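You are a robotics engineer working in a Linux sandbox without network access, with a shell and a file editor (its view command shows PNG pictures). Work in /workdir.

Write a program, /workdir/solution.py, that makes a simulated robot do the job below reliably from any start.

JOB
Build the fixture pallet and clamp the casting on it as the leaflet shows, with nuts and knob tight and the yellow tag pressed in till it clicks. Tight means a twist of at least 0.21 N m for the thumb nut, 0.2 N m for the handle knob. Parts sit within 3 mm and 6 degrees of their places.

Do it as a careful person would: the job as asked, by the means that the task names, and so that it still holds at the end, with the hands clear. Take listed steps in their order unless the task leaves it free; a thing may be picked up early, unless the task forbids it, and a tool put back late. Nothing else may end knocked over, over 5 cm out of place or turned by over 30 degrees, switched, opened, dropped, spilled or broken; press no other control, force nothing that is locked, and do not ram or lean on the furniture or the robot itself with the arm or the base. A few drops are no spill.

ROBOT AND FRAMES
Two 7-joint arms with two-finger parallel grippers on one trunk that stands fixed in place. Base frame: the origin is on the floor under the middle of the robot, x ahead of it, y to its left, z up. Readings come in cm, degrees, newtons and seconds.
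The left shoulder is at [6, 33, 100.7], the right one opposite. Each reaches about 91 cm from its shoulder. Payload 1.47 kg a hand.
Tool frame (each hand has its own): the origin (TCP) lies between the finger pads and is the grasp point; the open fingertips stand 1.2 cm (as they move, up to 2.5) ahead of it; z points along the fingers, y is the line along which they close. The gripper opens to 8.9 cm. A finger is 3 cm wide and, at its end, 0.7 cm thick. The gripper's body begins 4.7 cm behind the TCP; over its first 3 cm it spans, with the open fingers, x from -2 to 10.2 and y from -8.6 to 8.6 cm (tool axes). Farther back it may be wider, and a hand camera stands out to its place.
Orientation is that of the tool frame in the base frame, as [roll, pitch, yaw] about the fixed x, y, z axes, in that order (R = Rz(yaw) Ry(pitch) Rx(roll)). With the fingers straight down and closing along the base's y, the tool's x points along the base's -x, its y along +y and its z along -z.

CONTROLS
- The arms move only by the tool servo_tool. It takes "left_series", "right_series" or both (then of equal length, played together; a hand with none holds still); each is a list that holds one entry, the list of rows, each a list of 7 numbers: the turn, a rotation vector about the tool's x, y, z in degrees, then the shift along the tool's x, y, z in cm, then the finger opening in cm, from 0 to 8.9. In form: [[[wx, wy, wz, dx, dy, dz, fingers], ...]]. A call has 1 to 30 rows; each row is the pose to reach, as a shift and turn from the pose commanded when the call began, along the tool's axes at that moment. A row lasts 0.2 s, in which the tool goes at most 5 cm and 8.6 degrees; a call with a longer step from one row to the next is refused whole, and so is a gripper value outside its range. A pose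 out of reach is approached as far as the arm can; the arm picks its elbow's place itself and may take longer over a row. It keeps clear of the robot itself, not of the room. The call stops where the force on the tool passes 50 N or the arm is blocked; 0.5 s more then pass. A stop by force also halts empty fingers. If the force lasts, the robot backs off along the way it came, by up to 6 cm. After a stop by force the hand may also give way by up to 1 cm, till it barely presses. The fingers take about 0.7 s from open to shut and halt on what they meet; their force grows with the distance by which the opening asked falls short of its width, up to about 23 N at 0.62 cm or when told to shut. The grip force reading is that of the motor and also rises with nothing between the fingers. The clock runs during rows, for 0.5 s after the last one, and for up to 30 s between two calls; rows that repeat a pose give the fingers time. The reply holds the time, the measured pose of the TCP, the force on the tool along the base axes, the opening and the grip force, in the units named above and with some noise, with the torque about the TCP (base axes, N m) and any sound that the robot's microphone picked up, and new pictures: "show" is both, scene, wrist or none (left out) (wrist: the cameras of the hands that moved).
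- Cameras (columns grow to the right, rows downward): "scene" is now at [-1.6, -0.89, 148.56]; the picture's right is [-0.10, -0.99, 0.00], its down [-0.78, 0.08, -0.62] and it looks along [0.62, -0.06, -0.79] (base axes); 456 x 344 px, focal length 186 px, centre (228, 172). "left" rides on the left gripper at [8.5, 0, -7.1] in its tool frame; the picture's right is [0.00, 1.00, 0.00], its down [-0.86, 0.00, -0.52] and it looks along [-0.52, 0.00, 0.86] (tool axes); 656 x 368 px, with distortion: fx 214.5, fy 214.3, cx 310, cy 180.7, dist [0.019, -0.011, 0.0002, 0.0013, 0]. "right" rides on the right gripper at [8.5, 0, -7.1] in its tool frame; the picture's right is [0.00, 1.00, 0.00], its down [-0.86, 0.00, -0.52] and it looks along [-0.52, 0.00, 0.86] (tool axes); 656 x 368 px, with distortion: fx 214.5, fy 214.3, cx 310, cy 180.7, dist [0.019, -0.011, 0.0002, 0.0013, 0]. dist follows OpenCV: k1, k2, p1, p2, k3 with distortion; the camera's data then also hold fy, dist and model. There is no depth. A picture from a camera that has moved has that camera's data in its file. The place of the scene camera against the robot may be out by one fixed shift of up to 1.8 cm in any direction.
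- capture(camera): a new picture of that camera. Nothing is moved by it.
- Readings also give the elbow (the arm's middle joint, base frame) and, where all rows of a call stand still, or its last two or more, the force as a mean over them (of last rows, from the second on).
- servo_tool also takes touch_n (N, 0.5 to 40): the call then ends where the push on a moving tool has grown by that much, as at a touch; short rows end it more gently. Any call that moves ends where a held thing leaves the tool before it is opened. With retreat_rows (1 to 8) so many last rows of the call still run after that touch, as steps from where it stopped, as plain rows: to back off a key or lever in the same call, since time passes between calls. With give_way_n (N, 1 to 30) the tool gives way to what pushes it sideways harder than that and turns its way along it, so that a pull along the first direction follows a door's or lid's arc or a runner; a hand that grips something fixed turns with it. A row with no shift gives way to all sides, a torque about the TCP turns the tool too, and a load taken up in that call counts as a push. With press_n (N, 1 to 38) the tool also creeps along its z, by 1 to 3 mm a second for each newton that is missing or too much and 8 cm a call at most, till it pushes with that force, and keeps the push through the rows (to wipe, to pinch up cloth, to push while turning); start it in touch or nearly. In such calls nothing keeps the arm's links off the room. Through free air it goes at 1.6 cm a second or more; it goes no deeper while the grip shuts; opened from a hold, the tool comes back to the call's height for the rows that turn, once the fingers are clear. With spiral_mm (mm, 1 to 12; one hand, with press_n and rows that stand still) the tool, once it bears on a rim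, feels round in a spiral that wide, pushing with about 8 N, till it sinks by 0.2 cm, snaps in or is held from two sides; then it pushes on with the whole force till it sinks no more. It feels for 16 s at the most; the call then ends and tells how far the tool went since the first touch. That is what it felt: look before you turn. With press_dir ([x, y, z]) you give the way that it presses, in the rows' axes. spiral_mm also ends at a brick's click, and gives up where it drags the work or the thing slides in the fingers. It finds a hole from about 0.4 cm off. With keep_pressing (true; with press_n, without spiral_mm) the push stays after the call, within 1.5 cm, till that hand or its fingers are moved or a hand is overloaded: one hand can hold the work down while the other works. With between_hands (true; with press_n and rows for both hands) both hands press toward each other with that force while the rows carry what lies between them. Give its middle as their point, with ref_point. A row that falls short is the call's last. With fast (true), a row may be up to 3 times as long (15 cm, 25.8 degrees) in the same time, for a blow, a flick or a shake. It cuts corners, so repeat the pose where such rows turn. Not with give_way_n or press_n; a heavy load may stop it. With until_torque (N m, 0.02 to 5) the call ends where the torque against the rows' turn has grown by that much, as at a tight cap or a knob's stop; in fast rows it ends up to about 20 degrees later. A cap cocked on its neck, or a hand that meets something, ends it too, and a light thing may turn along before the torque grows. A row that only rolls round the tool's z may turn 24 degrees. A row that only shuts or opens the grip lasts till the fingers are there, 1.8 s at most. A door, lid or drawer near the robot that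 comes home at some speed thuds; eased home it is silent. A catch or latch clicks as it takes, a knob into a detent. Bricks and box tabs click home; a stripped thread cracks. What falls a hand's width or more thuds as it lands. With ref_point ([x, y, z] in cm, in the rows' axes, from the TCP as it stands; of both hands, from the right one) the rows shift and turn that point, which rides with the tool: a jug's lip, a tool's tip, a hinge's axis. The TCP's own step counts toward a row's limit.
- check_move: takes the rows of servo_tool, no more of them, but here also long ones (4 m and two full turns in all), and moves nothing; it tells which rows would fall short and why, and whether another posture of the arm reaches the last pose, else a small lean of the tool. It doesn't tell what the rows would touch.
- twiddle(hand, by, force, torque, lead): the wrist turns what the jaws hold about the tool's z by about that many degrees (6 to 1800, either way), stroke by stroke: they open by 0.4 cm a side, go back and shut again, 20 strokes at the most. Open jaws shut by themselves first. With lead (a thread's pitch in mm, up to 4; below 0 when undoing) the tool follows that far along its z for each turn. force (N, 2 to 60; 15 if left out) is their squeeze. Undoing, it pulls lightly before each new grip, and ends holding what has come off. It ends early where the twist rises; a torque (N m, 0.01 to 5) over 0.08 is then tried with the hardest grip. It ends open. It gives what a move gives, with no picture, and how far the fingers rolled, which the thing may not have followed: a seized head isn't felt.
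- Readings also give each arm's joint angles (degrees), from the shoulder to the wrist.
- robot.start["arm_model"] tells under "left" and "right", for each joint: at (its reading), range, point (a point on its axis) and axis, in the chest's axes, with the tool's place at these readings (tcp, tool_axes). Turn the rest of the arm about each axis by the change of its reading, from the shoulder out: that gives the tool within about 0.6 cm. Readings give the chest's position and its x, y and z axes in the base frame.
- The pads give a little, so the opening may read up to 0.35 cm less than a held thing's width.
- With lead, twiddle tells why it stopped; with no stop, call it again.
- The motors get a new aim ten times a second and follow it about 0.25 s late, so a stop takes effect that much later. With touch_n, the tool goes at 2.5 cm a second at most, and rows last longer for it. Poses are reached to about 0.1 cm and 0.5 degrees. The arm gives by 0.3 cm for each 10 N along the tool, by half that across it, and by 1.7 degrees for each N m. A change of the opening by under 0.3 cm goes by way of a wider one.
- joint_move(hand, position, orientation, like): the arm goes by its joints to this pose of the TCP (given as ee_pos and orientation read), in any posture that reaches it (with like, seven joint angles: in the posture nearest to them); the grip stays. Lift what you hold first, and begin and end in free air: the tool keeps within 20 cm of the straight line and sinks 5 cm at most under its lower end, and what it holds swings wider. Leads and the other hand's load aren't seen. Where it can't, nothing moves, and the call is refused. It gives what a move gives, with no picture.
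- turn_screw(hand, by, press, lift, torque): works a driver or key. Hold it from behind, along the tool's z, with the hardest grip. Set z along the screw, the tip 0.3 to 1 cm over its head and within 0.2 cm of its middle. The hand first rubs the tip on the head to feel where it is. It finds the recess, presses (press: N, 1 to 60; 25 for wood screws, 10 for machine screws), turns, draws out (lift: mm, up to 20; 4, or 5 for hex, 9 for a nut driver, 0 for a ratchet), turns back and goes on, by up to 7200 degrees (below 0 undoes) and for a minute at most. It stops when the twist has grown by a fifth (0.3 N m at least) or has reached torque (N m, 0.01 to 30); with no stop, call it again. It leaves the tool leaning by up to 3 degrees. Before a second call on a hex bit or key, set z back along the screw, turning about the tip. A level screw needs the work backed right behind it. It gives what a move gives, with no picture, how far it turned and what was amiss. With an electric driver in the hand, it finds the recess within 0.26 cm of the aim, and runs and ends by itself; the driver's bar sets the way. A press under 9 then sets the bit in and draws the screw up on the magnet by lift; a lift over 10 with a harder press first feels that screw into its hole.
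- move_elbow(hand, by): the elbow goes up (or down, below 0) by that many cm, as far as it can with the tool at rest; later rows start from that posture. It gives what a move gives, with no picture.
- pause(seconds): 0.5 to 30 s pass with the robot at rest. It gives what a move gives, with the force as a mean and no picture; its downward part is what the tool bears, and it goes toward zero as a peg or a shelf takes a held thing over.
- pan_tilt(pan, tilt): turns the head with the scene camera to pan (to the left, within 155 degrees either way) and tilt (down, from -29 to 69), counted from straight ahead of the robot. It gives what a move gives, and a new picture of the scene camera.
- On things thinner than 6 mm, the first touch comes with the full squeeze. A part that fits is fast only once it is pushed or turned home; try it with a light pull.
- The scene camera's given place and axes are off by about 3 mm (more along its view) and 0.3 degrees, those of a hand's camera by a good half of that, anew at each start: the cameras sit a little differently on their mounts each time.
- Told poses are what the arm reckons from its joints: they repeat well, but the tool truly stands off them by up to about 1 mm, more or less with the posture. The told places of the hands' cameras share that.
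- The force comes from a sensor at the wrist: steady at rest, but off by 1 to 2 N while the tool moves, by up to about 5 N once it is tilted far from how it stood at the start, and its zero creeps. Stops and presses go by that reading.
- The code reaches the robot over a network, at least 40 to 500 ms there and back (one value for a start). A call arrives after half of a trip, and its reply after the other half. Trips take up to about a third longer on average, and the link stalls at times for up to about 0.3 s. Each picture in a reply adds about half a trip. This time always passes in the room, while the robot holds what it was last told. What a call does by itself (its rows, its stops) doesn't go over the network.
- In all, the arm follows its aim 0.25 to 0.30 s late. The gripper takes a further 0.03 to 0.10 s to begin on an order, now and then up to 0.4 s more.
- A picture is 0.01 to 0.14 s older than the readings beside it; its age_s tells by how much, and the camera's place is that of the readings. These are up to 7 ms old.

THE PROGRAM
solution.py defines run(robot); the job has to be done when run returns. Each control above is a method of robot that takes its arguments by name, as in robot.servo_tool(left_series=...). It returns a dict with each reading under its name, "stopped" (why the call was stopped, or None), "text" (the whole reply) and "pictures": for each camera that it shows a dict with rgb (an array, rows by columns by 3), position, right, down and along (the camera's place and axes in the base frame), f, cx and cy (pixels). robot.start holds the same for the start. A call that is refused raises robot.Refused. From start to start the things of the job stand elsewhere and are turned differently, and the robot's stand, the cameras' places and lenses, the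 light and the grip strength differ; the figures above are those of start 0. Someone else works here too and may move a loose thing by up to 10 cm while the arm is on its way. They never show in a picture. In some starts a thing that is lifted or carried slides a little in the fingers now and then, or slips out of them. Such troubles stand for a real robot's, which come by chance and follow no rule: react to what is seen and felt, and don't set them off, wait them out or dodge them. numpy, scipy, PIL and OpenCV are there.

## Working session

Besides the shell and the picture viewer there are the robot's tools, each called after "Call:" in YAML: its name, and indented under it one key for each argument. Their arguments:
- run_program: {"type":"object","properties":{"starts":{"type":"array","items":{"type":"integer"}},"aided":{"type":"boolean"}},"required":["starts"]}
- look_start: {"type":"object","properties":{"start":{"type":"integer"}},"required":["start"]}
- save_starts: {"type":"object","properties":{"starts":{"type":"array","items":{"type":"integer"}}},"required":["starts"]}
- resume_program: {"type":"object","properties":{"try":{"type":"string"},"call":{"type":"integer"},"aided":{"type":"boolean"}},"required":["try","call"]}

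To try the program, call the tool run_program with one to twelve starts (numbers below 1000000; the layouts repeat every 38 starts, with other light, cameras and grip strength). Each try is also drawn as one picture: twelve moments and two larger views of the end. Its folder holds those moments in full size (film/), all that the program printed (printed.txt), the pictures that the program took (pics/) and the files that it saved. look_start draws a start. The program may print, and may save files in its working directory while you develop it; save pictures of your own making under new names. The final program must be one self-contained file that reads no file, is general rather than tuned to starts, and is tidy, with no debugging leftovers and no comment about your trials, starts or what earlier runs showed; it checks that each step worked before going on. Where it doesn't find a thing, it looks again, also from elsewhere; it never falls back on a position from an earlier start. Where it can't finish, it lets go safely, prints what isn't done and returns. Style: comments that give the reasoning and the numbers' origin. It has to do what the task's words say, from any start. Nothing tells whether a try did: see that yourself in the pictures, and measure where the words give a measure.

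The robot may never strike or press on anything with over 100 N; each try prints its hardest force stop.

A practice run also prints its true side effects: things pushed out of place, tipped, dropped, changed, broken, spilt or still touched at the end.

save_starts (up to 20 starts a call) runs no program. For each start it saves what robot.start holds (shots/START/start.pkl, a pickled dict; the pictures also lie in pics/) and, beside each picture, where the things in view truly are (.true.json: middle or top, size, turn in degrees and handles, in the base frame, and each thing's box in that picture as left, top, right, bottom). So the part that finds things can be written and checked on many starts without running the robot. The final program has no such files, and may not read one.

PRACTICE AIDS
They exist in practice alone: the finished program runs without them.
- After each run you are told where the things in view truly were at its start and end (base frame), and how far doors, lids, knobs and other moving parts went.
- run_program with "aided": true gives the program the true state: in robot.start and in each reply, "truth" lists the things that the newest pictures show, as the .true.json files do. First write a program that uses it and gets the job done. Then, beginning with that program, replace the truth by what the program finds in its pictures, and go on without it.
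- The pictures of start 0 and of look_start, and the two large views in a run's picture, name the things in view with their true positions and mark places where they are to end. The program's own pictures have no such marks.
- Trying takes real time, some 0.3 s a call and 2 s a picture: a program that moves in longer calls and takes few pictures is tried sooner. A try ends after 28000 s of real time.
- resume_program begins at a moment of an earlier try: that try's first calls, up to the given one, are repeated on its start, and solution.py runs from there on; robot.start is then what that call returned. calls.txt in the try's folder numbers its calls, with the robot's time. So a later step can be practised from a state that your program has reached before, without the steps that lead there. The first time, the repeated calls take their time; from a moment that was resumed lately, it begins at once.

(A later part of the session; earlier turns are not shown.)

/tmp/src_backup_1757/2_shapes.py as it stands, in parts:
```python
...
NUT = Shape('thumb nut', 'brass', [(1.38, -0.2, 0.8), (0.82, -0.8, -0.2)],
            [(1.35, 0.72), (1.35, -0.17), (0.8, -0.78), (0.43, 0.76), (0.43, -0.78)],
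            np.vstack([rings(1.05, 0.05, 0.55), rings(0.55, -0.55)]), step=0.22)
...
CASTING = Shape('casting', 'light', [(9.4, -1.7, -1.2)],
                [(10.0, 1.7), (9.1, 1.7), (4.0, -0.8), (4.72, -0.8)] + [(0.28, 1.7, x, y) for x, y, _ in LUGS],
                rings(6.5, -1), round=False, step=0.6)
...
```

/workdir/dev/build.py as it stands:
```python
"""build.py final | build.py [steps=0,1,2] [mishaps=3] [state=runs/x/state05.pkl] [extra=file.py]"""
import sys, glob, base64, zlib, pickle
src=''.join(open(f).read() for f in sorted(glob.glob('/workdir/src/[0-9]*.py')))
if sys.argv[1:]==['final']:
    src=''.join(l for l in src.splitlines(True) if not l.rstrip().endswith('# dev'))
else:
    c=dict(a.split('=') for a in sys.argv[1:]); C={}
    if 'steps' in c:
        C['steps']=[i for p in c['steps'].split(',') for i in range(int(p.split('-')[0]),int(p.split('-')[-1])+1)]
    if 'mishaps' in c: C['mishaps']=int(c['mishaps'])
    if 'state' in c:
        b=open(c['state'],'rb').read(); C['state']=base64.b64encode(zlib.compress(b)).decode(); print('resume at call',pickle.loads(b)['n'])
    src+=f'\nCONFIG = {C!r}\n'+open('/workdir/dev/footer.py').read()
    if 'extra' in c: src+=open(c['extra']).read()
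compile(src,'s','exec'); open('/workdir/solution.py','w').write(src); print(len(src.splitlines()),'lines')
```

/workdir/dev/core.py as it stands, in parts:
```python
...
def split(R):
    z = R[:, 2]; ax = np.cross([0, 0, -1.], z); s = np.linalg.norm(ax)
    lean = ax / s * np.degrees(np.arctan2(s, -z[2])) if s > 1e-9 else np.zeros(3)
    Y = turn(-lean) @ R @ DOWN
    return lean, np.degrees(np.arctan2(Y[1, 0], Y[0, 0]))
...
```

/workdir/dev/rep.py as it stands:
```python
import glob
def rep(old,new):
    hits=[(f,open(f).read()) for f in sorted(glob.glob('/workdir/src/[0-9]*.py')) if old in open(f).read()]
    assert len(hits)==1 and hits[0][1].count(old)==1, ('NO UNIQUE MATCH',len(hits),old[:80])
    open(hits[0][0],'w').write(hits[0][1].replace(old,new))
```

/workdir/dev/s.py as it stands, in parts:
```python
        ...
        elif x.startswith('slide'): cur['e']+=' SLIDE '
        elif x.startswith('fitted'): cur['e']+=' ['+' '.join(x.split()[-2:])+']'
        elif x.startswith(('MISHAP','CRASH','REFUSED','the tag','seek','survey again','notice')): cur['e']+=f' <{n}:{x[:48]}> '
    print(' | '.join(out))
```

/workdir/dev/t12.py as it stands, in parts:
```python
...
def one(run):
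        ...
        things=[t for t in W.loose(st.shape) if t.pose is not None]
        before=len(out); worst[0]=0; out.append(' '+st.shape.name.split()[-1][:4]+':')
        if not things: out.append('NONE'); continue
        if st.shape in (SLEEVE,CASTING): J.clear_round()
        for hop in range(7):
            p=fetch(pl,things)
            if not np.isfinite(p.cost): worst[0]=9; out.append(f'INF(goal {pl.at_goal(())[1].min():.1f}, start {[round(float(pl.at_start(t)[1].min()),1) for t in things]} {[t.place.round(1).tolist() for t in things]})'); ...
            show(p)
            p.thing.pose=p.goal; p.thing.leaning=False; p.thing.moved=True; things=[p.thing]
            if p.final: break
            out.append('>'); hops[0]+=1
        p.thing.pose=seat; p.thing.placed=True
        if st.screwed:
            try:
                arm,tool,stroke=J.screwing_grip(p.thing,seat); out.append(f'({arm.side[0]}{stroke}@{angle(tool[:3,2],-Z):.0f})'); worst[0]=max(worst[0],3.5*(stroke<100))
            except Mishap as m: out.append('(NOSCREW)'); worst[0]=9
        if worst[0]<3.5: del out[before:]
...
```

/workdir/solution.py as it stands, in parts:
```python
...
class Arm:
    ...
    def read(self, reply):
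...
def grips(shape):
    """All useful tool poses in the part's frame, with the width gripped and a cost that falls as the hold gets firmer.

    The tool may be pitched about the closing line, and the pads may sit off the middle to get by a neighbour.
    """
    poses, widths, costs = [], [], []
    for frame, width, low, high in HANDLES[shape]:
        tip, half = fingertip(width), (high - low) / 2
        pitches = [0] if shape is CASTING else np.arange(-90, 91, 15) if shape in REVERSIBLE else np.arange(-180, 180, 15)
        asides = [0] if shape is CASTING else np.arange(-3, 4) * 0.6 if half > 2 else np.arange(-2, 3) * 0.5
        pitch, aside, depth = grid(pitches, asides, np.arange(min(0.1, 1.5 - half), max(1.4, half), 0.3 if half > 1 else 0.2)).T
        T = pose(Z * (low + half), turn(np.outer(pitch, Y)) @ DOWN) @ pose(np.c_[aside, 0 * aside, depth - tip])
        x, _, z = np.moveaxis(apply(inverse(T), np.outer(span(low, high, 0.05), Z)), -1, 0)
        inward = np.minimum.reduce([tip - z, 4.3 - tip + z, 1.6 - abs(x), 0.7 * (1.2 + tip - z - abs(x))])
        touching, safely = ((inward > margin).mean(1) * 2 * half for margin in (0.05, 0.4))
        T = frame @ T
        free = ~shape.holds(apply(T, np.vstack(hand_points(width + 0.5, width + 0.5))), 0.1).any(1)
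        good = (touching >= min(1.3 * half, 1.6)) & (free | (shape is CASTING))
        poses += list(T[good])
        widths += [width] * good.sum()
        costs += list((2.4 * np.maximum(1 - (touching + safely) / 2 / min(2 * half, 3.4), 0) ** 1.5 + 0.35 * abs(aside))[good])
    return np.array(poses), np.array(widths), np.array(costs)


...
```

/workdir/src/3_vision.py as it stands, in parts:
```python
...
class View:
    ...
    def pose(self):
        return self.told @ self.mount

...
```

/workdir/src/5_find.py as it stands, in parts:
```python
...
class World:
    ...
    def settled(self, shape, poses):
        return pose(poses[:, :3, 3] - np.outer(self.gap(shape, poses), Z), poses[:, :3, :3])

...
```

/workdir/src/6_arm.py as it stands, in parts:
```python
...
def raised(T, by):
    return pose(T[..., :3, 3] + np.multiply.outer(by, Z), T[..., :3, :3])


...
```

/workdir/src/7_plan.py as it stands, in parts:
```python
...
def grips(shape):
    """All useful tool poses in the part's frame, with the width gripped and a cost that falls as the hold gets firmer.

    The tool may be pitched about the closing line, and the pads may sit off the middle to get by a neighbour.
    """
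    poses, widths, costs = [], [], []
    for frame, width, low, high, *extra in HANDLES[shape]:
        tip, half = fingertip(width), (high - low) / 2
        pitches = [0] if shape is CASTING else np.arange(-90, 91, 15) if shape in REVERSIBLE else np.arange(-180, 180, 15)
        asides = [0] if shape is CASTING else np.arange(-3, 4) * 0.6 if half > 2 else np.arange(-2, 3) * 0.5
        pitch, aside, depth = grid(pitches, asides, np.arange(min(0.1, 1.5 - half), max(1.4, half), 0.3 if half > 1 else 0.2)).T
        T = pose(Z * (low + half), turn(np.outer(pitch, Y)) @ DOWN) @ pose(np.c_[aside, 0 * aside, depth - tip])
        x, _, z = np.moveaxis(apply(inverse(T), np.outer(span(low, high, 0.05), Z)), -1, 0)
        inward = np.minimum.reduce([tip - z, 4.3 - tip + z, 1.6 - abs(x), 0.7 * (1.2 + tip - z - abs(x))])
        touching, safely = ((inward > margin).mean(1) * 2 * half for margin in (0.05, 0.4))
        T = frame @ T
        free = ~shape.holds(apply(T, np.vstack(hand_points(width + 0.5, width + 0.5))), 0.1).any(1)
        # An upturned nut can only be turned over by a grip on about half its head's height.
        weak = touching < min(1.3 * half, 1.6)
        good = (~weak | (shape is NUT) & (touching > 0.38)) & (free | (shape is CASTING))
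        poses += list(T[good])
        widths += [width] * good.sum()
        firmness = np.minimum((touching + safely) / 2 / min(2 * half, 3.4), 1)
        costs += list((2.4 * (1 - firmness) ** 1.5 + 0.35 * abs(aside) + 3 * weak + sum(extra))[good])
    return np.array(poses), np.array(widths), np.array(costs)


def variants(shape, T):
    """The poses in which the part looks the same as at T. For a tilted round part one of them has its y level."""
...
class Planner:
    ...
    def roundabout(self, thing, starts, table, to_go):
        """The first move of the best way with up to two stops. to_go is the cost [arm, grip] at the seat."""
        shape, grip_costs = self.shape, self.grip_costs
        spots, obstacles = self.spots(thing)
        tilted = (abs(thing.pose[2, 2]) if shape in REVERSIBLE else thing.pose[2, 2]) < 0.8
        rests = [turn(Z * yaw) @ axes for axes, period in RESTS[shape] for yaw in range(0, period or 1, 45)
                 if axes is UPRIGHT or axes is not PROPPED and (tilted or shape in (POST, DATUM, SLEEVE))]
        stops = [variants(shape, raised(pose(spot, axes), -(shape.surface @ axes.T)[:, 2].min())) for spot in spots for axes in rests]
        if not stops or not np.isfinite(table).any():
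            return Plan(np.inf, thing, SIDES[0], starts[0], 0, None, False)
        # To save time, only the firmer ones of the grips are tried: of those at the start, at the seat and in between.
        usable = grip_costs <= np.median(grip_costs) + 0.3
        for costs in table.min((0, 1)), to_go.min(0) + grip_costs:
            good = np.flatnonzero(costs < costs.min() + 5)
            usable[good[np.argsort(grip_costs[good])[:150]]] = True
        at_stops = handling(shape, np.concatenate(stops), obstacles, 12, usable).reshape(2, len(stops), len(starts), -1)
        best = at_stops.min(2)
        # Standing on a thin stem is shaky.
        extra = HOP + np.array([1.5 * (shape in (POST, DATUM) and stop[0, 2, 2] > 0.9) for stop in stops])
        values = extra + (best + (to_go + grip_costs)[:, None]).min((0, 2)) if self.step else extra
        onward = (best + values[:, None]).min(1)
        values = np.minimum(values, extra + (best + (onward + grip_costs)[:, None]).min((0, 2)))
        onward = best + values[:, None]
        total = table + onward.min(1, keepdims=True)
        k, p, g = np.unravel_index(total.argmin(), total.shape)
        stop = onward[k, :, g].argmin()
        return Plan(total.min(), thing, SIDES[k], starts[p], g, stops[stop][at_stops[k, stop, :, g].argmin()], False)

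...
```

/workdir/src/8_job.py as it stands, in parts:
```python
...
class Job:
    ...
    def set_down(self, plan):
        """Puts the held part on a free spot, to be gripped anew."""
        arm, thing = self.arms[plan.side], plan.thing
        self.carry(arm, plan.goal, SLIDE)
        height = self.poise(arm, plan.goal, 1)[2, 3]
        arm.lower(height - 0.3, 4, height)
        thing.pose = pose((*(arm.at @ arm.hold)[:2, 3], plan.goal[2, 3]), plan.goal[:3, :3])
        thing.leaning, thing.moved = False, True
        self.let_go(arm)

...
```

```bash
cd /workdir/dev; cat > /tmp/e.py <<'EOF'
from rep import rep
rep("""        # An upturned nut can only be turned over by a grip on about half its head's height.
        weak = touching < min(1.3 * half, 1.6)
        good = (~weak | (shape is NUT) & (touching > 0.38)) & (free | (shape is CASTING))
""","""        good = (touching >= min(1.3 * half, 1.6)) & (free | (shape is CASTING))
""")
rep("""0.35 * abs(aside) + 3 * weak + sum(extra))[good])""","""0.35 * abs(aside) + sum(extra))[good])""")
rep("""        stops = [variants(shape, raised(pose(spot, axes), -(shape.surface @ axes.T)[:, 2].min())) for spot in spots for axes in rests]
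""","""        # When an upturned nut is laid on its side, a corner of the pads gets to the table a little before it.
        early = 0.55 * (shape is NUT and thing.pose[2, 2] < -0.8)
        stops = [variants(shape, raised(pose(spot, axes), early * (abs(axes[2, 2]) < 0.1) - (shape.surface @ axes.T)[:, 2].min()))
                 for spot in spots for axes in rests]
""")
rep("""        thing.pose = pose((*(arm.at @ arm.hold)[:2, 3], plan.goal[2, 3]), plan.goal[:3, :3])
""","""        thing.pose = self.world.settled(thing.shape, pose((arm.at @ arm.hold)[None, :3, 3], plan.goal[:3, :3]))[0]
""")
EOF
PYTHONPATH=. python /tmp/e.py; cat t8.py; python t8.py 36 31; sed -i 's/p.thing.pose=p.goal; p.thing.leaning=False; p.thing.moved=True; things=\[p.thing\]/p.thing.pose=p.goal if p.final else W.settled(st.shape,p.goal[None])[0]; p.thing.leaning=False; p.thing.moved=True; things=[p.thing]/' t12.py; python t12.py 31 36
```

```text
from lib import *
cv2.setNumThreads(1)
def one(run):
    views,scene,truth,P,err=calibrated(run); V=views['left']+views['right']
    W=World(P)
    if not os.path.exists(run+'/fix.pkl'):
        scene.told[:3,3]+=P[:3,3]-rough_pallet(scene)[:3,3]
        W.find_rack(V); s=W.find_leaflet(V,scene); pickle.dump((W.rack,W.leaflet),open(run+'/fix.pkl','wb'))
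    W.rack,W.leaflet=pickle.load(open(run+'/fix.pkl','rb')); t=time.time()
    W.identify(W.things,V); n=run.split('start')[1]; out=f'{n} {time.time()-t:.0f}s'; last=None; ims=[]
    for th in sorted(W.things,key=lambda t:t.shape.name):
        if th.pose is None: out+=f' {th.shape.name[-4:]}:NONE'; continue
        tr=[x for x in truth if x['name']==th.shape.name and np.linalg.norm(th.place-x['centre'])<.5]; tilt=angle(th.pose[:3,2],Z)
        ok='?' if not tr else '' if min(abs(tr[0]['tilt']-tilt),abs(180-tr[0]['tilt']-tilt))<7 else f'!{tr[0]["tilt"]}'
        if th.shape is CASTING and tr and abs(wrap(tr[0]['yaw']-bearing(th.pose[:3,0]),36))>2: ok+=f"yaw{wrap(tr[0]['yaw']-bearing(th.pose[:3,0]),36):.0f}"
        if th.shape is FINGER and tr and abs(wrap(tr[0]['yaw']-bearing(th.pose[:3,0])))>4: ok+=f"yaw{wrap(tr[0]['yaw']-bearing(th.pose[:3,0])):.0f}"
        if tilt>1 or th.merit<.8*SURE[th.shape] or ok.startswith(('!','y')):
            out+=f' {th.shape.name[-4:]}:{int(th.merit*100)}'+(f'@{tilt:.0f}' if tilt>1 else '')+'L'*th.leaning+ok
            ims.append(label(draw(th.shape,th.pose,min(V,key=lambda v:np.linalg.norm(v.eye-th.place)+50*(v.free[tuple(np.clip(np.int32(v.project([th.place])[1::-1]).ravel(),0,[367,655]))]==0)),size=150),f'{n} {th.merit:.2f} {tilt:.0f}{ok}'))
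    for x in truth:
        if not any(th.pose is not None and th.shape.name==x['name'] and np.linalg.norm(th.place-x['centre'])<.5 for th in W.things): out+=f'\n   MISSED {x["name"]} {x["centre"]} {x["tilt"]}'
    pickle.dump([(th.shape.name,th.pose,th.merit,th.leaning) for th in W.things],open(run+'/found.pkl','wb'))
    return out,ims
if __name__=='__main__':
    from multiprocessing import Pool
    I=[]
    with Pool(2,maxtasksperchild=2) as p:
        for o,ims in p.imap(one,RUNS if len(sys.argv)<2 else [r for r in RUNS if r.split('start')[1] in sys.argv[1:]]): print(o,flush=True); I+=ims
    mos(I,'/tmp/a.png',12)
31 11s  nut:60@180
36 21s  nut:61@180
31 63,1: tag:<slee r2.9>r2.4[15,15] ball:r3.6[45,45] fing:r5.8>l2.9[15,15] fing:r3.6 nut:r9.2[45,45]>r3.9[60,30](r300@0) hops 3 21s
36 53,11: slee:DRAG(3.5 [43.07 -2.55] [-5.54  2.3 ] l@30)<pre fing l4.6><pre nut r4.0>r2.9[30,30] nut:r8.9[45,45]>r3.0[60,30](l300@0) hops 3 17s
```

```bash
cd /workdir; python - <<'EOF'
s=open('dev/s.py').read()
s=s.replace("elif x.startswith('fitted'): cur['e']+=' ['+' '.join(x.split()[-2:])+']'","elif x.startswith('spiral'): cur['e']+='S'\n        elif x.startswith('unwound'): cur['e']+='U'\n        elif x.startswith('press'): cur['e']+='P'")
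s=s.replace("'survey again','notice')","'survey again','notice','drag','aside')")
open('dev/s.py','w').write(s)
EOF
python dev/build.py mishaps=10; python -c "import ast;ast.parse(open('solution.py').read())"; wc solution.py
```

```text
2209 lines
  2209  15482 122214 solution.py
```

Call:
run_program:
  starts: [36,21,4,0]
  aided: true

```text
start 36: the program ran to its end; ended at 1336 s after 545 calls; force stops 0; side effects: none; picture: runs/018_start36/film.png
truly, at the start (base frame, cm): rest post middle [70.7, 7.7, 77.3], turned 159.0 degrees; rest post middle [77.2, -24.0, 77.3], turned -151.0 degrees; rest post middle [52.2, -1.4, 77.3], turned 134.0 degrees; rest post middle [68.6, -13.3, 77.3], turned 23.0 degrees; centre pillar middle [61.3, -37.4, 76.3], turned 26.0 degrees; locating spigot middle [36.5, 26.3, 75.5], turned 77.0 degrees; datum ball middle [56.2, 25.6, 76.7], turned 102.0 degrees; handle block middle [35.8, 40.1, 75.1], turned 117.0 degrees; casting middle [55.5, 41.3, 75.7], turned -173.0 degrees; clamp sleeve middle [61.0, -22.0, 80.1], turned -90.0 degrees; clamp finger middle [52.7, -15.4, 76.1], turned -102.0 degrees; clamp washer middle [37.5, -22.0, 76.6], turned -90.0 degrees; clamp sleeve middle [61.0, -29.0, 80.1], turned -90.0 degrees; clamp finger middle [43.0, -2.5, 74.5], turned -156.0 degrees; clamp washer middle [37.5, -29.0, 76.6], turned -90.0 degrees; thumb nut middle [33.2, -3.5, 74.8], turned -54.0 degrees
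truly, at the end (base frame, cm): rest post middle [45.6, 7.0, 79.4], turned 24.0 degrees; rest post middle [45.6, 15.0, 79.4], turned 179.0 degrees; centre pillar middle [53.0, 11.0, 79.5], turned -138.0 degrees; locating spigot middle [53.0, 11.0, 83.2], turned -74.0 degrees; handle block middle [37.8, 11.0, 77.9], turned 90.0 degrees; casting middle [53.0, 11.0, 84.4], turned 162.0 degrees; clamp finger middle [44.4, 4.2, 86.6], turned 39.0 degrees; clamp sleeve middle [43.5, 3.4, 81.7], turned -16.0 degrees; clamp washer middle [43.5, 3.4, 87.3], turned -60.0 degrees; thumb nut middle [62.6, 18.6, 88.4], turned 53.0 degrees; thumb nut middle [43.4, 3.4, 88.4], turned 37.0 degrees; thumb nut middle [53.0, 11.0, 85.5], turned -28.0 degrees; handle knob middle [37.8, 11.1, 80.5], turned 96.0 degrees; data tag middle [42.6, 17.2, 77.3], turned 159.0 degrees; kitting board middle [49.0, -18.5, 75.9], turned -90.0 degrees
sim 1336 real 2467 cpu 76 calls 545

start 21: the program ran to its end; ended at 1338 s after 556 calls; force stops 0; side effects: none; picture: runs/018_start21/film.png
truly, at the start (base frame, cm): rest post middle [68.8, -4.2, 75.1], turned -74.0 degrees; rest post middle [70.6, -0.8, 77.3], turned 127.0 degrees; rest post middle [30.6, -5.5, 77.3], turned -153.0 degrees; rest post middle [70.0, -20.9, 77.3], turned 29.0 degrees; centre pillar middle [43.4, -12.2, 77.9], turned 179.0 degrees; locating spigot middle [37.0, 28.5, 75.5], turned -151.0 degrees; datum ball middle [70.6, 11.8, 76.7], turned -82.0 degrees; handle block middle [38.3, 45.8, 75.1], turned -124.0 degrees; casting middle [57.7, 36.5, 75.7], turned -102.0 degrees; clamp sleeve middle [61.0, -22.0, 80.1], turned -90.0 degrees; clamp finger middle [44.3, -2.3, 74.5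], turned 35.0 degrees; clamp washer middle [37.5, -22.0, 76.6], turned -90.0 degrees; clamp sleeve middle [61.0, -29.0, 80.1], turned -90.0 degrees; clamp finger middle [50.5, -14.2, 76.1], turned -108.0 degrees; clamp washer middle [37.5, -29.0, 76.6], turned -90.0 degrees; thumb nut middle [55.3, -33.6, 74.8], turned 31.0 degrees
truly, at the end (base frame, cm): rest post middle [45.6, 7.0, 79.4], turned -35.0 degrees; rest post middle [45.6, 15.0, 79.4], turned 51.0 degrees; rest post middle [60.4, 15.0, 79.4], turned 86.0 degrees; centre pillar middle [53.0, 11.0, 79.5], turned 90.0 degrees; locating spigot middle [53.0, 11.0, 83.2], turned -151.0 degrees; handle block middle [37.8, 11.0, 77.9], turned 90.0 degrees; casting middle [53.0, 11.0, 84.4], turned -127.0 degrees; clamp sleeve middle [62.5, 18.6, 81.7], turned -15.0 degrees; clamp finger middle [61.6, 17.9, 86.6], turned -141.0 degrees; clamp washer middle [43.5, 3.4, 87.3], turned 61.0 degrees; clamp sleeve middle [43.4, 3.5, 81.7], turned 60.0 degrees; clamp finger middle [44.4, 4.2, 86.6], turned 39.0 degrees; clamp washer middle [62.5, 18.6, 87.4], turned -135.0 degrees; thumb nut middle [43.4, 3.4, 88.4], turned -148.0 degrees; thumb nut middle [62.5, 18.6, 88.4], turned 129.0 degrees; thumb nut middle [53.0, 11.0, 85.5], turned 33.0 degrees
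tag: the tag does not click
thumb nut: the right arm does not get there
sim 1338 real 2436 cpu 79 calls 556

start 4: the program ran to its end; ended at 2101 s after 897 calls; force stops 0; side effects: none; picture: runs/018_start4/film.png
truly, at the start (base frame, cm): rest post middle [41.4, 9.0, 77.3], turned -45.0 degrees; rest post middle [57.8, -37.4, 77.3], turned 15.0 degrees; rest post middle [66.9, -1.2, 77.3], turned -127.0 degrees; rest post middle [63.5, -29.0, 77.8], turned -90.0 degrees; centre pillar middle [50.1, -36.2, 76.3], turned 149.0 degrees; locating spigot middle [48.0, 30.0, 75.5], turned -31.0 degrees; datum ball middle [81.8, -19.8, 76.7], turned 10.0 degrees; handle block middle [58.3, 50.8, 75.1], turned 7.0 degrees; casting middle [67.9, 33.7, 75.7], turned -93.0 degrees; clamp sleeve middle [71.0, -22.0, 80.1], turned -90.0 degrees; clamp finger middle [50.9, -5.1, 76.1], turned 38.0 degrees; clamp washer middle [47.5, -22.0, 76.6], turned -90.0 degrees; clamp sleeve middle [71.0, -29.0, 80.1], turned -90.0 degrees; clamp finger middle [55.8, -28.1, 76.1], turned -1.0 degrees; clamp washer middle [47.5, -29.0, 76.6], turned -90.0 degrees; thumb nut middle [75.6, -22.9, 75.3], turned 71.0 degrees
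truly, at the end (base frame, cm): rest post middle [55.6, 15.0, 79.4], turned -150.0 degrees; rest post middle [70.4, 15.0, 79.4], turned -97.0 degrees; rest post middle [55.6, 7.0, 79.4], turned 120.0 degrees; locating spigot middle [63.0, 11.0, 83.2], turned 166.0 degrees; handle block middle [47.8, 11.0, 77.9], turned -90.0 degrees; casting middle [63.0, 10.9, 84.4], turned -90.0 degrees; clamp sleeve middle [53.5, 3.4, 81.7], turned -85.0 degrees; clamp finger middle [71.6, 17.9, 86.6], turned -141.0 degrees; clamp washer middle [72.5, 18.6, 87.4], turned -119.0 degrees; clamp sleeve middle [72.5, 18.6, 81.7], turned 142.0 degrees; clamp finger middle [54.6, 3.6, 86.6], turned 8.0 degrees; clamp washer middle [53.5, 3.4, 87.4], turned -154.0 degrees; thumb nut middle [53.4, 3.3, 88.4], turned 45.0 degrees; thumb nut middle [72.5, 18.6, 88.4], turned -101.0 degrees; thumb nut middle [63.0, 11.0, 85.5], turned -28.0 degrees; handle knob middle [47.8, 11.0, 80.5], turned -9.0 degrees
datum ball: the datum ball does not go in
thumb nut: the right hand was stopped on its way
clamp sleeve: the right arm does not get there
thumb nut: the right hand was stopped on its way
thumb nut: the thumb nut is not on its stud
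thumb nut: the thumb nut is not on its stud
thumb nut: the thumb nut does not get tight
thumb nut: the thumb nut does not get tight
thumb nut: the thumb nut does not get tight
thumb nut: the thumb nut does not get tight
ion.py", line 2143, in note
    raise SystemError('too many mishaps')
SystemError: too many mishaps

sim 2101 real 4883 cpu 86 calls 897

start 0: the program ran to its end; ended at 349 s after 134 calls; force stops 0; side effects: none; picture: runs/018_start0/film.png
truly, at the start (base frame, cm): rest post middle [69.8, -52.8, 77.3], turned -171.0 degrees; rest post middle [40.5, -29.5, 77.3], turned 68.0 degrees; rest post middle [59.8, -53.2, 77.3], turned 22.0 degrees; rest post middle [78.5, -16.5, 77.3], turned -153.0 degrees; centre pillar middle [80.2, -41.7, 76.3], turned 13.0 degrees; locating spigot middle [43.5, 15.8, 75.5], turned -44.0 degrees; datum ball middle [78.4, -23.0, 76.7], turned 32.0 degrees; handle block middle [47.7, 32.7, 75.1], turned 94.0 degrees; casting middle [65.6, 24.0, 75.7], turned -92.0 degrees; clamp sleeve middle [71.0, -37.0, 80.1], turned -90.0 degrees; clamp finger middle [51.8, -20.1, 76.1], turned -93.0 degrees; clamp washer middle [47.5, -37.0, 76.6], turned -90.0 degrees; clamp sleeve middle [71.0, -44.0, 80.1], turned -90.0 degrees; clamp finger middle [60.7, -25.1, 76.1], turned -39.0 degrees; clamp washer middle [47.5, -44.0, 76.6], turned -90.0 degrees; thumb nut middle [45.7, -18.7, 75.1], turned 65.0 degrees
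truly, at the end (base frame, cm): rest post middle [70.4, -8.0, 79.4], turned -179.0 degrees; rest post middle [70.4, 0.0, 79.4], turned -7.0 degrees; rest post middle [55.6, 0.0, 79.4], turned -68.0 degrees; rest post middle [55.6, -8.0, 79.4], turned 162.0 degrees; centre pillar middle [80.2, -41.7, 76.3], turned 13.0 degrees; locating spigot middle [43.5, 15.8, 75.5], turned -44.0 degrees; datum ball middle [78.4, -23.0, 76.7], turned 32.0 degrees; handle block middle [47.7, 32.7, 75.1], turned 94.0 degrees; casting middle [73.8, 20.3, 75.7], turned -90.0 degrees; clamp sleeve middle [71.0, -37.0, 80.1], turned -90.0 degrees; clamp finger middle [51.8, -20.1, 76.1], turned -93.0 degrees; clamp washer middle [47.5, -37.0, 76.6], turned -90.0 degrees; clamp sleeve middle [71.0, -44.0, 80.1], turned -90.0 degrees; clamp finger middle [60.7, -25.1, 76.1], turned -39.0 degrees; clamp washer middle [47.5, -44.0, 76.6], turned -90.0 degrees; thumb nut middle [45.7, -18.7, 75.1], turned 65.0 degrees
tag: the right hand was stopped on its way
tag: the tag does not go in
tag: the fingers did not close well on the tag
tag: there is no way to grip the tag
tag: there is no way to grip the tag
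tag: there is no way to grip the tag
tag: there is no way to grip the tag
Stopped: the tag could not be fitted. Not done: tag, datum ball, centre pillar, locating spigot, thumb nut, handle block, handle knob, clamp sleeve, clamp sleeve, casting, clamp finger, clamp finger, clamp washer, clamp washer, thumb nut, thumb nut
sim 349 real 420 cpu 63 calls 134
```

```bash
cd /workdir; python dev/s.py 018; cat dev/n.sh dev/c.sh
```

```text
## 018_start0
0post@11 49s/38 Gp | 1post@25 27s/28 Gp | 2post@37 30s/35 GpS | 3post@51 34s/38 Gp | 4tag@66 175s/205 G <73:MISHAP the right hand was stopped on its way>  <78:seek <tag [ 84.66 -29.49  74.85] z[0. 0. 1.] yaw> GpS <89:MISHAP the tag does not go in> G <105:MISHAP the fingers did not close well on the tag>  <120:survey again rack (array([ 59.07, -33.49,  74.8 >  <120:drag inf inf inf>  <120:MISHAP there is no way to grip the tag>  <124:drag inf inf inf>  <124:MISHAP there is no way to grip the tag>  <128:drag inf inf inf>  <128:MISHAP there is no way to grip the tag>  <132:drag inf inf inf>  <132:MISHAP there is no way to grip the tag> 
## 018_start21
0post@12 56s/43 Gp | 1post@24 33s/34 Gp | 2post@37 26s/30 Gp | 3post@49 108s/129 2G2GpS | 4tag@82 92s/118 GpPPP <104:MISHAP the tag does not click> GpPP | 5ball@134 34s/42 Gp | 6pill@148 31s/36 Gp | 7spig@161 25s/32 Gp | 8nut@173 168s/321 G <185:MISHAP the right arm does not get there> UGpt....... | 9bloc@251 34s/53 Gp | 10knob@263 124s/267 Gpt....... | 11slee@317 98s/142  <317:drag 3.28 <clamp finger [44.29 -2.19 74.5 ] z[0.>  <326:seek <clamp finger [41.84 -1.43 74.5 ] z[0. 0. 1> G SLIDE Gp | 12slee@354 35s/52 Gp | 13cast@367 36s/50 Gp | 14fing@382 35s/61 GpS | 15fing@398 33s/50 GpS | 16wash@413 26s/29 Gp | 17wash@425 33s/50 Gp | 18nut@441 130s/419 2Gpt....... | 19nut@497 145s/398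 2Gpt.......
## 018_start36
0post@11 52s/42 Gp | 1post@24 31s/33 Gp | 2post@36 28s/31 Gp | 3post@48 43s/43 Gp | 4tag@62 44s/50 GpPPP | 5ball@85 32s/29 Gp | 6pill@97 49s/60 GpS | 7spig@116 37s/45 UGp | 8nut@130 128s/267 Gpt....... | 9bloc@184 25s/44 Gp | 10knob@196 118s/263 Gpt....... | 11slee@250 147s/219  <250:drag 3.02 <clamp finger [43.04 -2.53 74.5 ] z[0.>  <258:seek <clamp finger [52.03 -3.13 74.5 ] z[0. 0. 1>  <258:drag 1.80 <clamp finger [52.03 -3.13 74.5 ] z[0.>  <267:seek <clamp finger [54.24 -1.64 74.5 ] z[0. 0. 1> GGGp | 12slee@305 38s/68 Gp | 13cast@320 38s/55 Gp | 14fing@337 30s/47 Gp | 15fing@350 35s/55 Gp | 16wash@364 37s/49 Gp | 17wash@378 34s/49 GpS | 18nut@394 130s/379 2Gpt....... | 19nut@451 224s/564 G2G2Gpt........
## 018_start4
0post@11 49s/39 Gp | 1post@24 26s/28  <25:notice <tag [56.64 -1.16 74.85] z[0. 0. 1.] yaw > Gp | 2post@36 36s/41 Gp | 3post@50 42s/47 GpS | 4tag@66 35s/36 GpP | 5ball@82 101s/111 2GpS <95:MISHAP the datum ball does not go in> Gp | 6pill@119 50s/76 UG SLIDE p | 7spig@141 48s/63 GpS | 8nut@158 141s/285 G <165:MISHAP the right hand was stopped on its way>  <170:seek <thumb nut [ 63.79 -23.24  76.4 ] z[0. 0. 1> Gpt....... | 9bloc@223 30s/39 Gp | 10knob@235 128s/313 GpSt....... | 11slee@291 99s/138 G <303:MISHAP the right arm does not get there> UUGp | 12slee@332 60s/128 GpS | 13cast@349 39s/51 Gp | 14fing@366 44s/49 2Gp | 15fing@383 30s/38 Gp | 16wash@396 30s/38 Gp | 17wash@409 29s/30 Gp | 18nut@422 146s/410 GGpt........ | 19nut@492 903s/2850 U2G <502:MISHAP the right hand was stopped on its way>  <507:seek <thumb nut [ 79.53 -25.34  74.8 ] z[0. 0. 1> Gpttt <552:MISHAP the thumb nut is not on its stud>  <566:MISHAP the thumb nut is not on its stud>  <584:survey again rack (array([ 59.11, -18.51,  74.8 > ................. <660:MISHAP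 the thumb nut does not get tight> ................. <738:MISHAP the thumb nut does not get tight> ................. <818:MISHAP the thumb nut does not get tight> ................. <897:MISHAP the thumb nut does not get tight>  <897:CRASH Traceback (most recent call last):> 
#!/bin/bash
# n.sh run from to [pattern to drop]: notes of steps from..to
awk -v a="=== step $2 " -v b="=== step $(($3+1)) " 'index($0,a){p=1} index($0,b){p=0} p' /workdir/runs/$1/notes.txt | grep -v "^    <" | grep -v "${4:-stroke\|bush}" | sed 's/ cpu[0-9]*//; s/z\[-*0\. *-*0\. *1\.\] //; s/final //; s/-0\. /0 /g; s/0\. /0 /g; s/  */ /g; s/rest post/post/; s/thumb nut/nut/; s/clamp //; s/insert peck/peck/' | cut -c1-165
#!/bin/bash
# c.sh run from to: calls
sed -n "$2,$3p" /workdir/runs/$1/calls.log | sed "s/ real=[0-9]*//; s/_series//; s/servo_tool //; s/ j=\[[^]]*\]//; s/-0\.0\([],]\)/0\1/g; s/\.0\([],]\)/\1/g; s/,//g; s/'//g; s/rows last//; s/the force on the tool changed by as much as was asked/touch/; s/ (\(left\|right\) hand)//; s/stopped in row/STOP/" | cut -c1-${4:-210}
```

View /workdir/runs/018_start36/film.png

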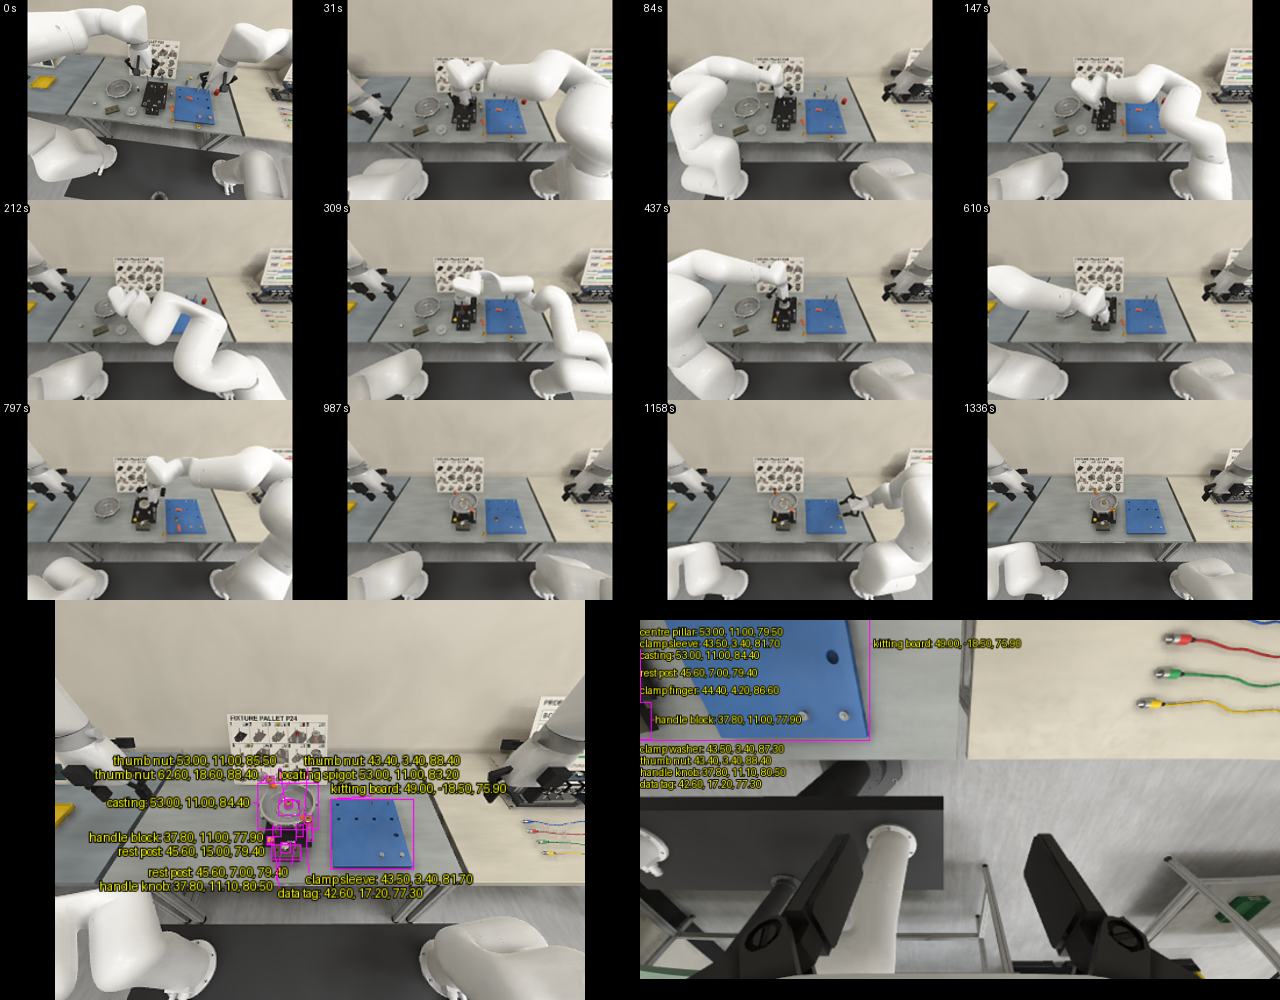

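```bash
cd /workdir; dev/n.sh 018_start0 4 4; dev/c.sh 018_start0 67 106 260
```

```text
[66 174s] === step 4 tag real 215
[66 174s] plan <tag [ 86.55 -33.35 74.85] yaw 0 m0.81> right cost 3.9 True lean 30->30 w 2.4 hold [-1.15 0 2.45] goal [52.67 2.21 77.45]
[67 178s] snap13 tag look 0.87 was 0.81 [-0.07 -0.02 0 ] 
[67 178s] plan <tag [ 86.47 -33.37 74.85] yaw 0 m0.81> right cost 3.4 True lean 30->30 w 2.4 hold [-1.15 0 2.45] goal [52.67 2.21 77.45]
[71 184s] gripped 2.37 [0 0.02 0 ] [0.15 0.1 0.09]
[73 188s] MISHAP the right hand was stopped on its way
[78 195s] seek <tag [ 84.66 -29.49 74.85] yaw 0 m0.61>
[78 195s] plan <tag [ 84.66 -29.49 74.85] yaw 0 m0.61> right cost 3.2 True lean 30->30 w 2.4 hold [-1.15 0 2.45] goal [52.67 2.21 77.45]
[79 198s] snap14 tag look 0.69 was 0.61 [ 0.23 -0.28 0 ] 
[79 198s] plan <tag [ 84.89 -29.77 74.85] yaw 0 m0.61> right cost 3.1 True lean 30->30 w 2.4 hold [-1.15 0 2.45] goal [52.67 2.21 77.45]
[82 203s] gripped 2.4 [-0.08 0 -0.01] [-0.05 -0.2 0.26]
[84 209s] snap15 tag hold 0.58 other 0.57 [ 0.32 0 -0.65] -13 px 5 
[87 215s] insert left 0.60 of 0.60 [ 0.02 -0.02] [ 0 -0.2 0.8]
[89 233s] spiral False left 0.58 [ 0.39 -0.11] [ 0.1 -0.1 1.4]
[89 233s] MISHAP the tag does not go in
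[93 240s] snap16 tag hold 0.83 other 1.02 [ 0.28 0 -0.52] -12 px 5 
[99 249s] plan <tag [51.36 17.66 74.85] yaw 165 m0.61> left cost 1.4 True lean 0->0 w 2.4 hold [0 0 2.49] goal [52.67 2.21 77.45]
[101 258s] snap17 tag look 0.60 was 0.61 [0.25 0.05 0 ] 
[101 258s] plan <tag [51.6 17.71 74.85] yaw 165 m0.61> left cost 1.2 True lean 0->0 w 2.4 hold [0 0 2.49] goal [52.67 2.21 77.45]
[104 263s] gripped 1.6 [-0.2 0.03 0.24] [ 0.16 -0.28 -0.1 ]
[105 264s] MISHAP the fingers did not close well on the tag
[120 300s] survey again rack (array([ 59.07, -33.49, 74.8 ]), np.float64(-0.043156106957013114)) leaflet [93.5 -3.62 87.77]
[120 300s] plan <tag [51.28 17.71 74.85] z[ 0 0 -1.] yaw 0 m0.68> left cost inf 
[120 300s] drag inf inf inf
[120 300s] MISHAP there is no way to grip the tag
[124 326s] plan <tag [51.28 17.71 74.85] z[ 0 0 -1.] yaw 0 m0.68> left cost inf 
[124 326s] drag inf inf inf
[124 326s] MISHAP there is no way to grip the tag
[128 332s] plan <tag [51.28 17.71 74.85] z[ 0 0 -1.] yaw 0 m0.68> left cost inf 
[128 332s] drag inf inf inf
[128 332s] MISHAP there is no way to grip the tag
[132 339s] plan <tag [51.28 17.71 74.85] z[ 0 0 -1.] yaw 0 m0.68> left cost inf 
[132 339s] drag inf inf inf
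[132 339s] MISHAP there is no way to grip the tag
[134 349s] END real 420.23
67 t=178.2 {right: 17 [-18.64 25.9 69.89 -23.79 32.14 0.33 8.9] show: wrist} p=[86.42 -33.35 86.54] o=[179.8 -29.9 15.1] F=[0.1 -0.6 0.3] T=[0.09 0.05 0.06] gap=8.9 
68 t=180.4 {right: 6 [0.15 0.1 0.09 -3.63 0 5.98 4.85]} p=[86.27 -33.41 79.46] o=[-179.6 -30 14.8] F=[0.2 -0.2 0.6] T=[0.02 0.08 0.03] gap=4.86 
69 t=181.2 {right: 1 [-0.3 0 -0.17 0.04 0 -0.07 4.85]} p=[86.29 -33.38 79.63] o=[179.7 -29.9 15.1] F=[-0.2 -0.2 0.5] T=[0.03 0.03 0.02] gap=4.86 
70 t=183.0 {right: 6 [0 0 0 -1.04 -0.01 1.81 4.85] touch_n: 7} p=[86.24 -33.39 77.51] o=[179.8 -29.8 15.1] F=[0.2 -0.5 0.6] T=[0.07 0.07 0.06] gap=4.86 
71 t=184.2 {right: 1 [0 0 0 0 0 0 0]} p=[86.26 -33.39 77.54] o=[179.8 -29.9 15.1] F=[-0.1 -0.5 0.3] T=[0.07 0.02 0.06] gap=2.37 
72 t=185.4 {right: 3 [0 0 0 0.75 0.01 -1.3 0]} p=[86.31 -33.37 79.01] o=[179.8 -29.8 15.1] F=[0.2 -0.3 0.3] T=[0.04 0.06 0.03] gap=2.37  
73 t=187.7 {right: 23 [-29.73 0 52.12 -17.63 -43.27 -16.27 0] show: wrist} p=[81.43 -27.44 90.3] o=[-179.2 -28.6 6.6] F=[0.1 2.4 2.1] T=[-0.18 0.11 -0.07] gap=0.0  STOP 9: the held thing left the tool; the commanded pose is now the measured one
74 t=188.6 {left: 1 [0 0 0 0 0 0 8.9]} p=[36.02 46 108.07] o=[-179.8 0.1 0.2] F=[-0.3 -0.1 0.2] T=[0.01 -0.04 0] gap=8.9 
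75 t=189.3 {left: 1 [0 0 0 0 0 0 8.9]} p=[36.02 46.01 108.07] o=[-179.8 0.1 0.2] F=[-0.4 0 0.2] T=[0 -0.06 0] gap=8.9 
76 t=190.2 {right: 1 [0 0 0 0 0 0 0]} p=[81.48 -28.11 90.07] o=[-179.4 -28.3 6.4] F=[0.1 -0.2 0.5] T=[0.02 0.05 0.02] gap=0.0  
77 t=191.6 {right: 1 [0 0 0 0 0 0 8.9]} p=[81.48 -28.11 90.07] o=[-179.4 -28.3 6.4] F=[0.4 -0.1 0.8] T=[0.01 0.11 0.02] gap=8.9 
78 t=194.6 {right: 12 [2.78 -8.37 -57.37 -1.49 -4.85 -2.93 8.9] show: wrist} p=[78.21 -23.6 92.01] o=[162.6 -9.9 65.1] F=[-0.1 -0.5 0.4] T=[0.08 0.02 0.03] gap=8.9 
79 t=197.8 {right: 10 [4.71 14.2 35.66 -3.68 6.38 7.08 8.9] show: wrist} p=[84.49 -29.64 86.61] o=[-179.9 -29.9 29.8] F=[0.5 -0.3 0.4] T=[0.03 0.1 0.04] gap=8.9 
80 t=200.2 {right: 7 [0 0.1 -0.17 -3.46 0.31 6.16 4.85]} p=[84.73 -29.88 79.52] o=[179.9 -30.2 30.3] F=[0.4 -0.4 0.4] T=[0.04 0.08 0.06] gap=4.86 
81 t=201.8 {right: 5 [0 0 0 -1 0 1.71 4.85] touch_n: 7} p=[84.77 -29.82 77.59] o=[179.9 -30.2 30.3] F=[0.3 -0.1 0.4] T=[0.01 0.08 0.04] gap=4.86 
82 t=203.0 {right: 1 [0 0 0 0 0 0 0]} p=[84.77 -29.82 77.57] o=[179.9 -30.2 30.3] F=[0.3 -0.4 0.4] T=[0.04 0.07 0.04] gap=2.4 
83 t=204.2 {right: 3 [0 0 0 0.75 0 -1.3 0]} p=[84.76 -29.82 79.06] o=[179.9 -30.2 30.3] F=[0.2 -0.3 0.6] T=[0.02 0.07 0.03] gap=2.4  
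84 t=209.2 {right: 22 [-37.79 -0.06 65.07 -7.38 -43.98 -10.4 0] show: wrist} p=[52.58 2.38 84.14] o=[179.8 -30.4 -44.8] F=[0 -0.5 0.3] T=[0.08 0.02 0.05] gap=2.4  
85 t=210.1 {right: 1 [0.1 -0.2 0.17 0.02 0.04 0.01 0]} p=[52.61 2.28 84.2] o=[-179.7 -30.1 -45.5] F=[-0.1 -0.8 0.3] T=[0.14 0.02 0.06] gap=2.4  
86 t=213.4 {right: 15 [0 0 0 -2.06 0.02 3.56 0] touch_n: 5} p=[52.61 2.3 80.77] o=[-179.8 -30.1 -45.5] F=[0.1 -0.4 0.5] T=[0.05 0.03 0.03] gap=2.4  STOP 13: touch; the commanded pose now lies on the rows line as far along as the tool got
87 t=214.8 {right: 5 [0 0 0 -0.32 -0.01 0.52 0] touch_n: 5} p=[52.59 2.31 80.77] o=[-179.8 -30.1 -45.5] F=[0 -0.2 0.8] T=[0.01 0.05 0.02] gap=2.4  STOP 4: touch; the commanded pose now lies on the rows line as far along as the tool got
88 t=232.1 {right: 2 [0 0 0 0 0 0 0] press_n: 6 spiral_mm: 3 press_dir: [-0.5015107371594575 0.004529901546804438 0.8651395612880929]} p=[52.94 2.3 80.76] o=[-179.6 -30.1 -46.1] F=[1.1 1.8 5.8] T=[0.07 0.07 0.01] gap=2.4  the right tool went since the first to
89 t=233.2 {right: 3 [0 0 0 -0.34 0 0.58 0] touch_n: 8} p=[52.96 2.22 80.75] o=[-179.5 -30 -45.5] F=[0.1 -0.1 1.4] T=[0.06 0.06 0.02] gap=2.4  STOP 3: touch; the commanded pose now lies on the rows line as far along as the tool got
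90 t=234.0 {left: 1 [0 0 0 0 0 0 8.9]} p=[36.02 46 108.08] o=[-179.8 0 0.2] F=[-0.7 0.1 0] T=[-0.01 -0.1 0] gap=8.9 
91 t=234.8 {left: 1 [0 0 0 0 0 0 8.9]} p=[36.02 46 108.08] o=[-179.8 0.1 0.2] F=[-0.8 0 0] T=[0 -0.12 0.01] gap=8.9 
92 t=236.4 {right: 5 [0 0 0 4.66 -0.07 -8.08 0]} p=[52.93 2.14 90.11] o=[-179.9 -30.3 -45.3] F=[-0.1 -0.6 0] T=[0.07 -0.01 0.06] gap=2.4  
93 t=239.7 {right: 12 [15.14 -0.05 -25.9 -15.11 -9.78 1.66 0] show: wrist} p=[51.28 17.71 81.04] o=[-179.8 -30.4 -15.4] F=[0.1 -0.5 0.4] T=[0.07 0.06 0.06] gap=2.4  
94 t=243.2 {right: 13 [0 0 0 -1.94 0.01 3.31 0] touch_n: 4} p=[51.23 17.71 77.56] o=[-179.8 -30.4 -15.4] F=[0.2 -0.4 0.8] T=[0.06 0.06 0.05] gap=2.4  STOP 13: touch; the commanded pose now lies on the rows line as far along as the tool got
95 t=244.6 {right: 3 [0 0 0 -0.22 0.01 0.29 0] touch_n: 4} p=[51.21 17.71 77.56] o=[-179.8 -30.4 -15.4] F=[0 -0.6 1] T=[0.08 0.05 0.05] gap=2.4  STOP 3: touch; the commanded pose now lies on the rows line as far along as the tool got
96 t=245.6 {right: 1 [0 0 0 0 0 0 3.2]} p=[51.21 17.71 77.55] o=[-179.8 -30.4 -15.4] F=[0 -0.8 0.3] T=[0.11 0.04 0.07] gap=3.17 
97 t=247.2 {right: 5 [0 0 0 5.15 -0.03 -8.78 3.2]} p=[51.19 17.71 87.77] o=[-179.8 -30.3 -15.4] F=[0.2 -0.7 0.4] T=[0.1 0.07 0.08] gap=3.17 
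98 t=248.4 {right: 1 [0 0 0 0 0 0 8.9]} p=[51.18 17.71 87.72] o=[-179.8 -30.3 -15.4] F=[0.1 -0.6 0.4] T=[0.09 0.06 0.06] gap=8.83 
99 t=249.2 {right: 1 [0 0 0 0 0 0 8.9]} p=[51.18 17.71 87.72] o=[-179.8 -30.3 -15.4] F=[0 -0.4 0.2] T=[0.06 0.02 0.05] gap=8.83 
100 t=254.1 {right: 20 [3.88 -30.14 -14.99 12.2 65.37 -16.58 8.9]} p=[36.23 -46.09 108] o=[-179.8 0.2 0] F=[0.7 0.1 0.1] T=[-0.02 0.12 0] gap=8.83 
101 t=257.8 {left: 15 [-0.14 0.22 0.2 15.26 28.5 21.8 8.9] show: wrist} p=[51.32 17.57 86.09] o=[-179.8 0.1 0.2] F=[-0.7 0.1 0.4] T=[-0.02 -0.11 0] gap=8.9 
102 t=260.1 {left: 6 [-0.14 0.22 0.2 0.28 -0.09 6.76 4.85]} p=[51.63 17.69 79.34] o=[180 -0.3 -0.2] F=[-0.9 -0.2 0.3] T=[0.03 -0.13 0] gap=4.86 
103 t=261.7 {left: 5 [0 0 0 -0.01 0 2 4.85] touch_n: 7} p=[51.67 17.75 77.37] o=[180 -0.3 -0.1] F=[-0.8 0.1 -0.1] T=[-0.01 -0.13 0] gap=4.86 
104 t=262.9 {left: 1 [0 0 0 0 0 0 0]} p=[51.79 17.71 77.57] o=[179.9 -0.4 -0.1] F=[-0.3 0.3 3.3] T=[-0.02 -0.06 0] gap=1.6 
105 t=263.8 {left: 1 [0 0 0 0 0 0 3.1]} p=[51.66 17.71 77.35] o=[179.9 -0.4 -0.1] F=[-0.8 0.1 0.1] T=[-0.02 -0.12 0] gap=3.04 
106 t=265.5 {left: 5 [0 0 0 0.07 0.02 -10.11 3.1]} p=[51.68 17.68 87.55] o=[179.9 -0.5 -0.1] F=[-0.7 0 -0.1] T=[-0.02 -0.1 0] gap=3.07 
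```

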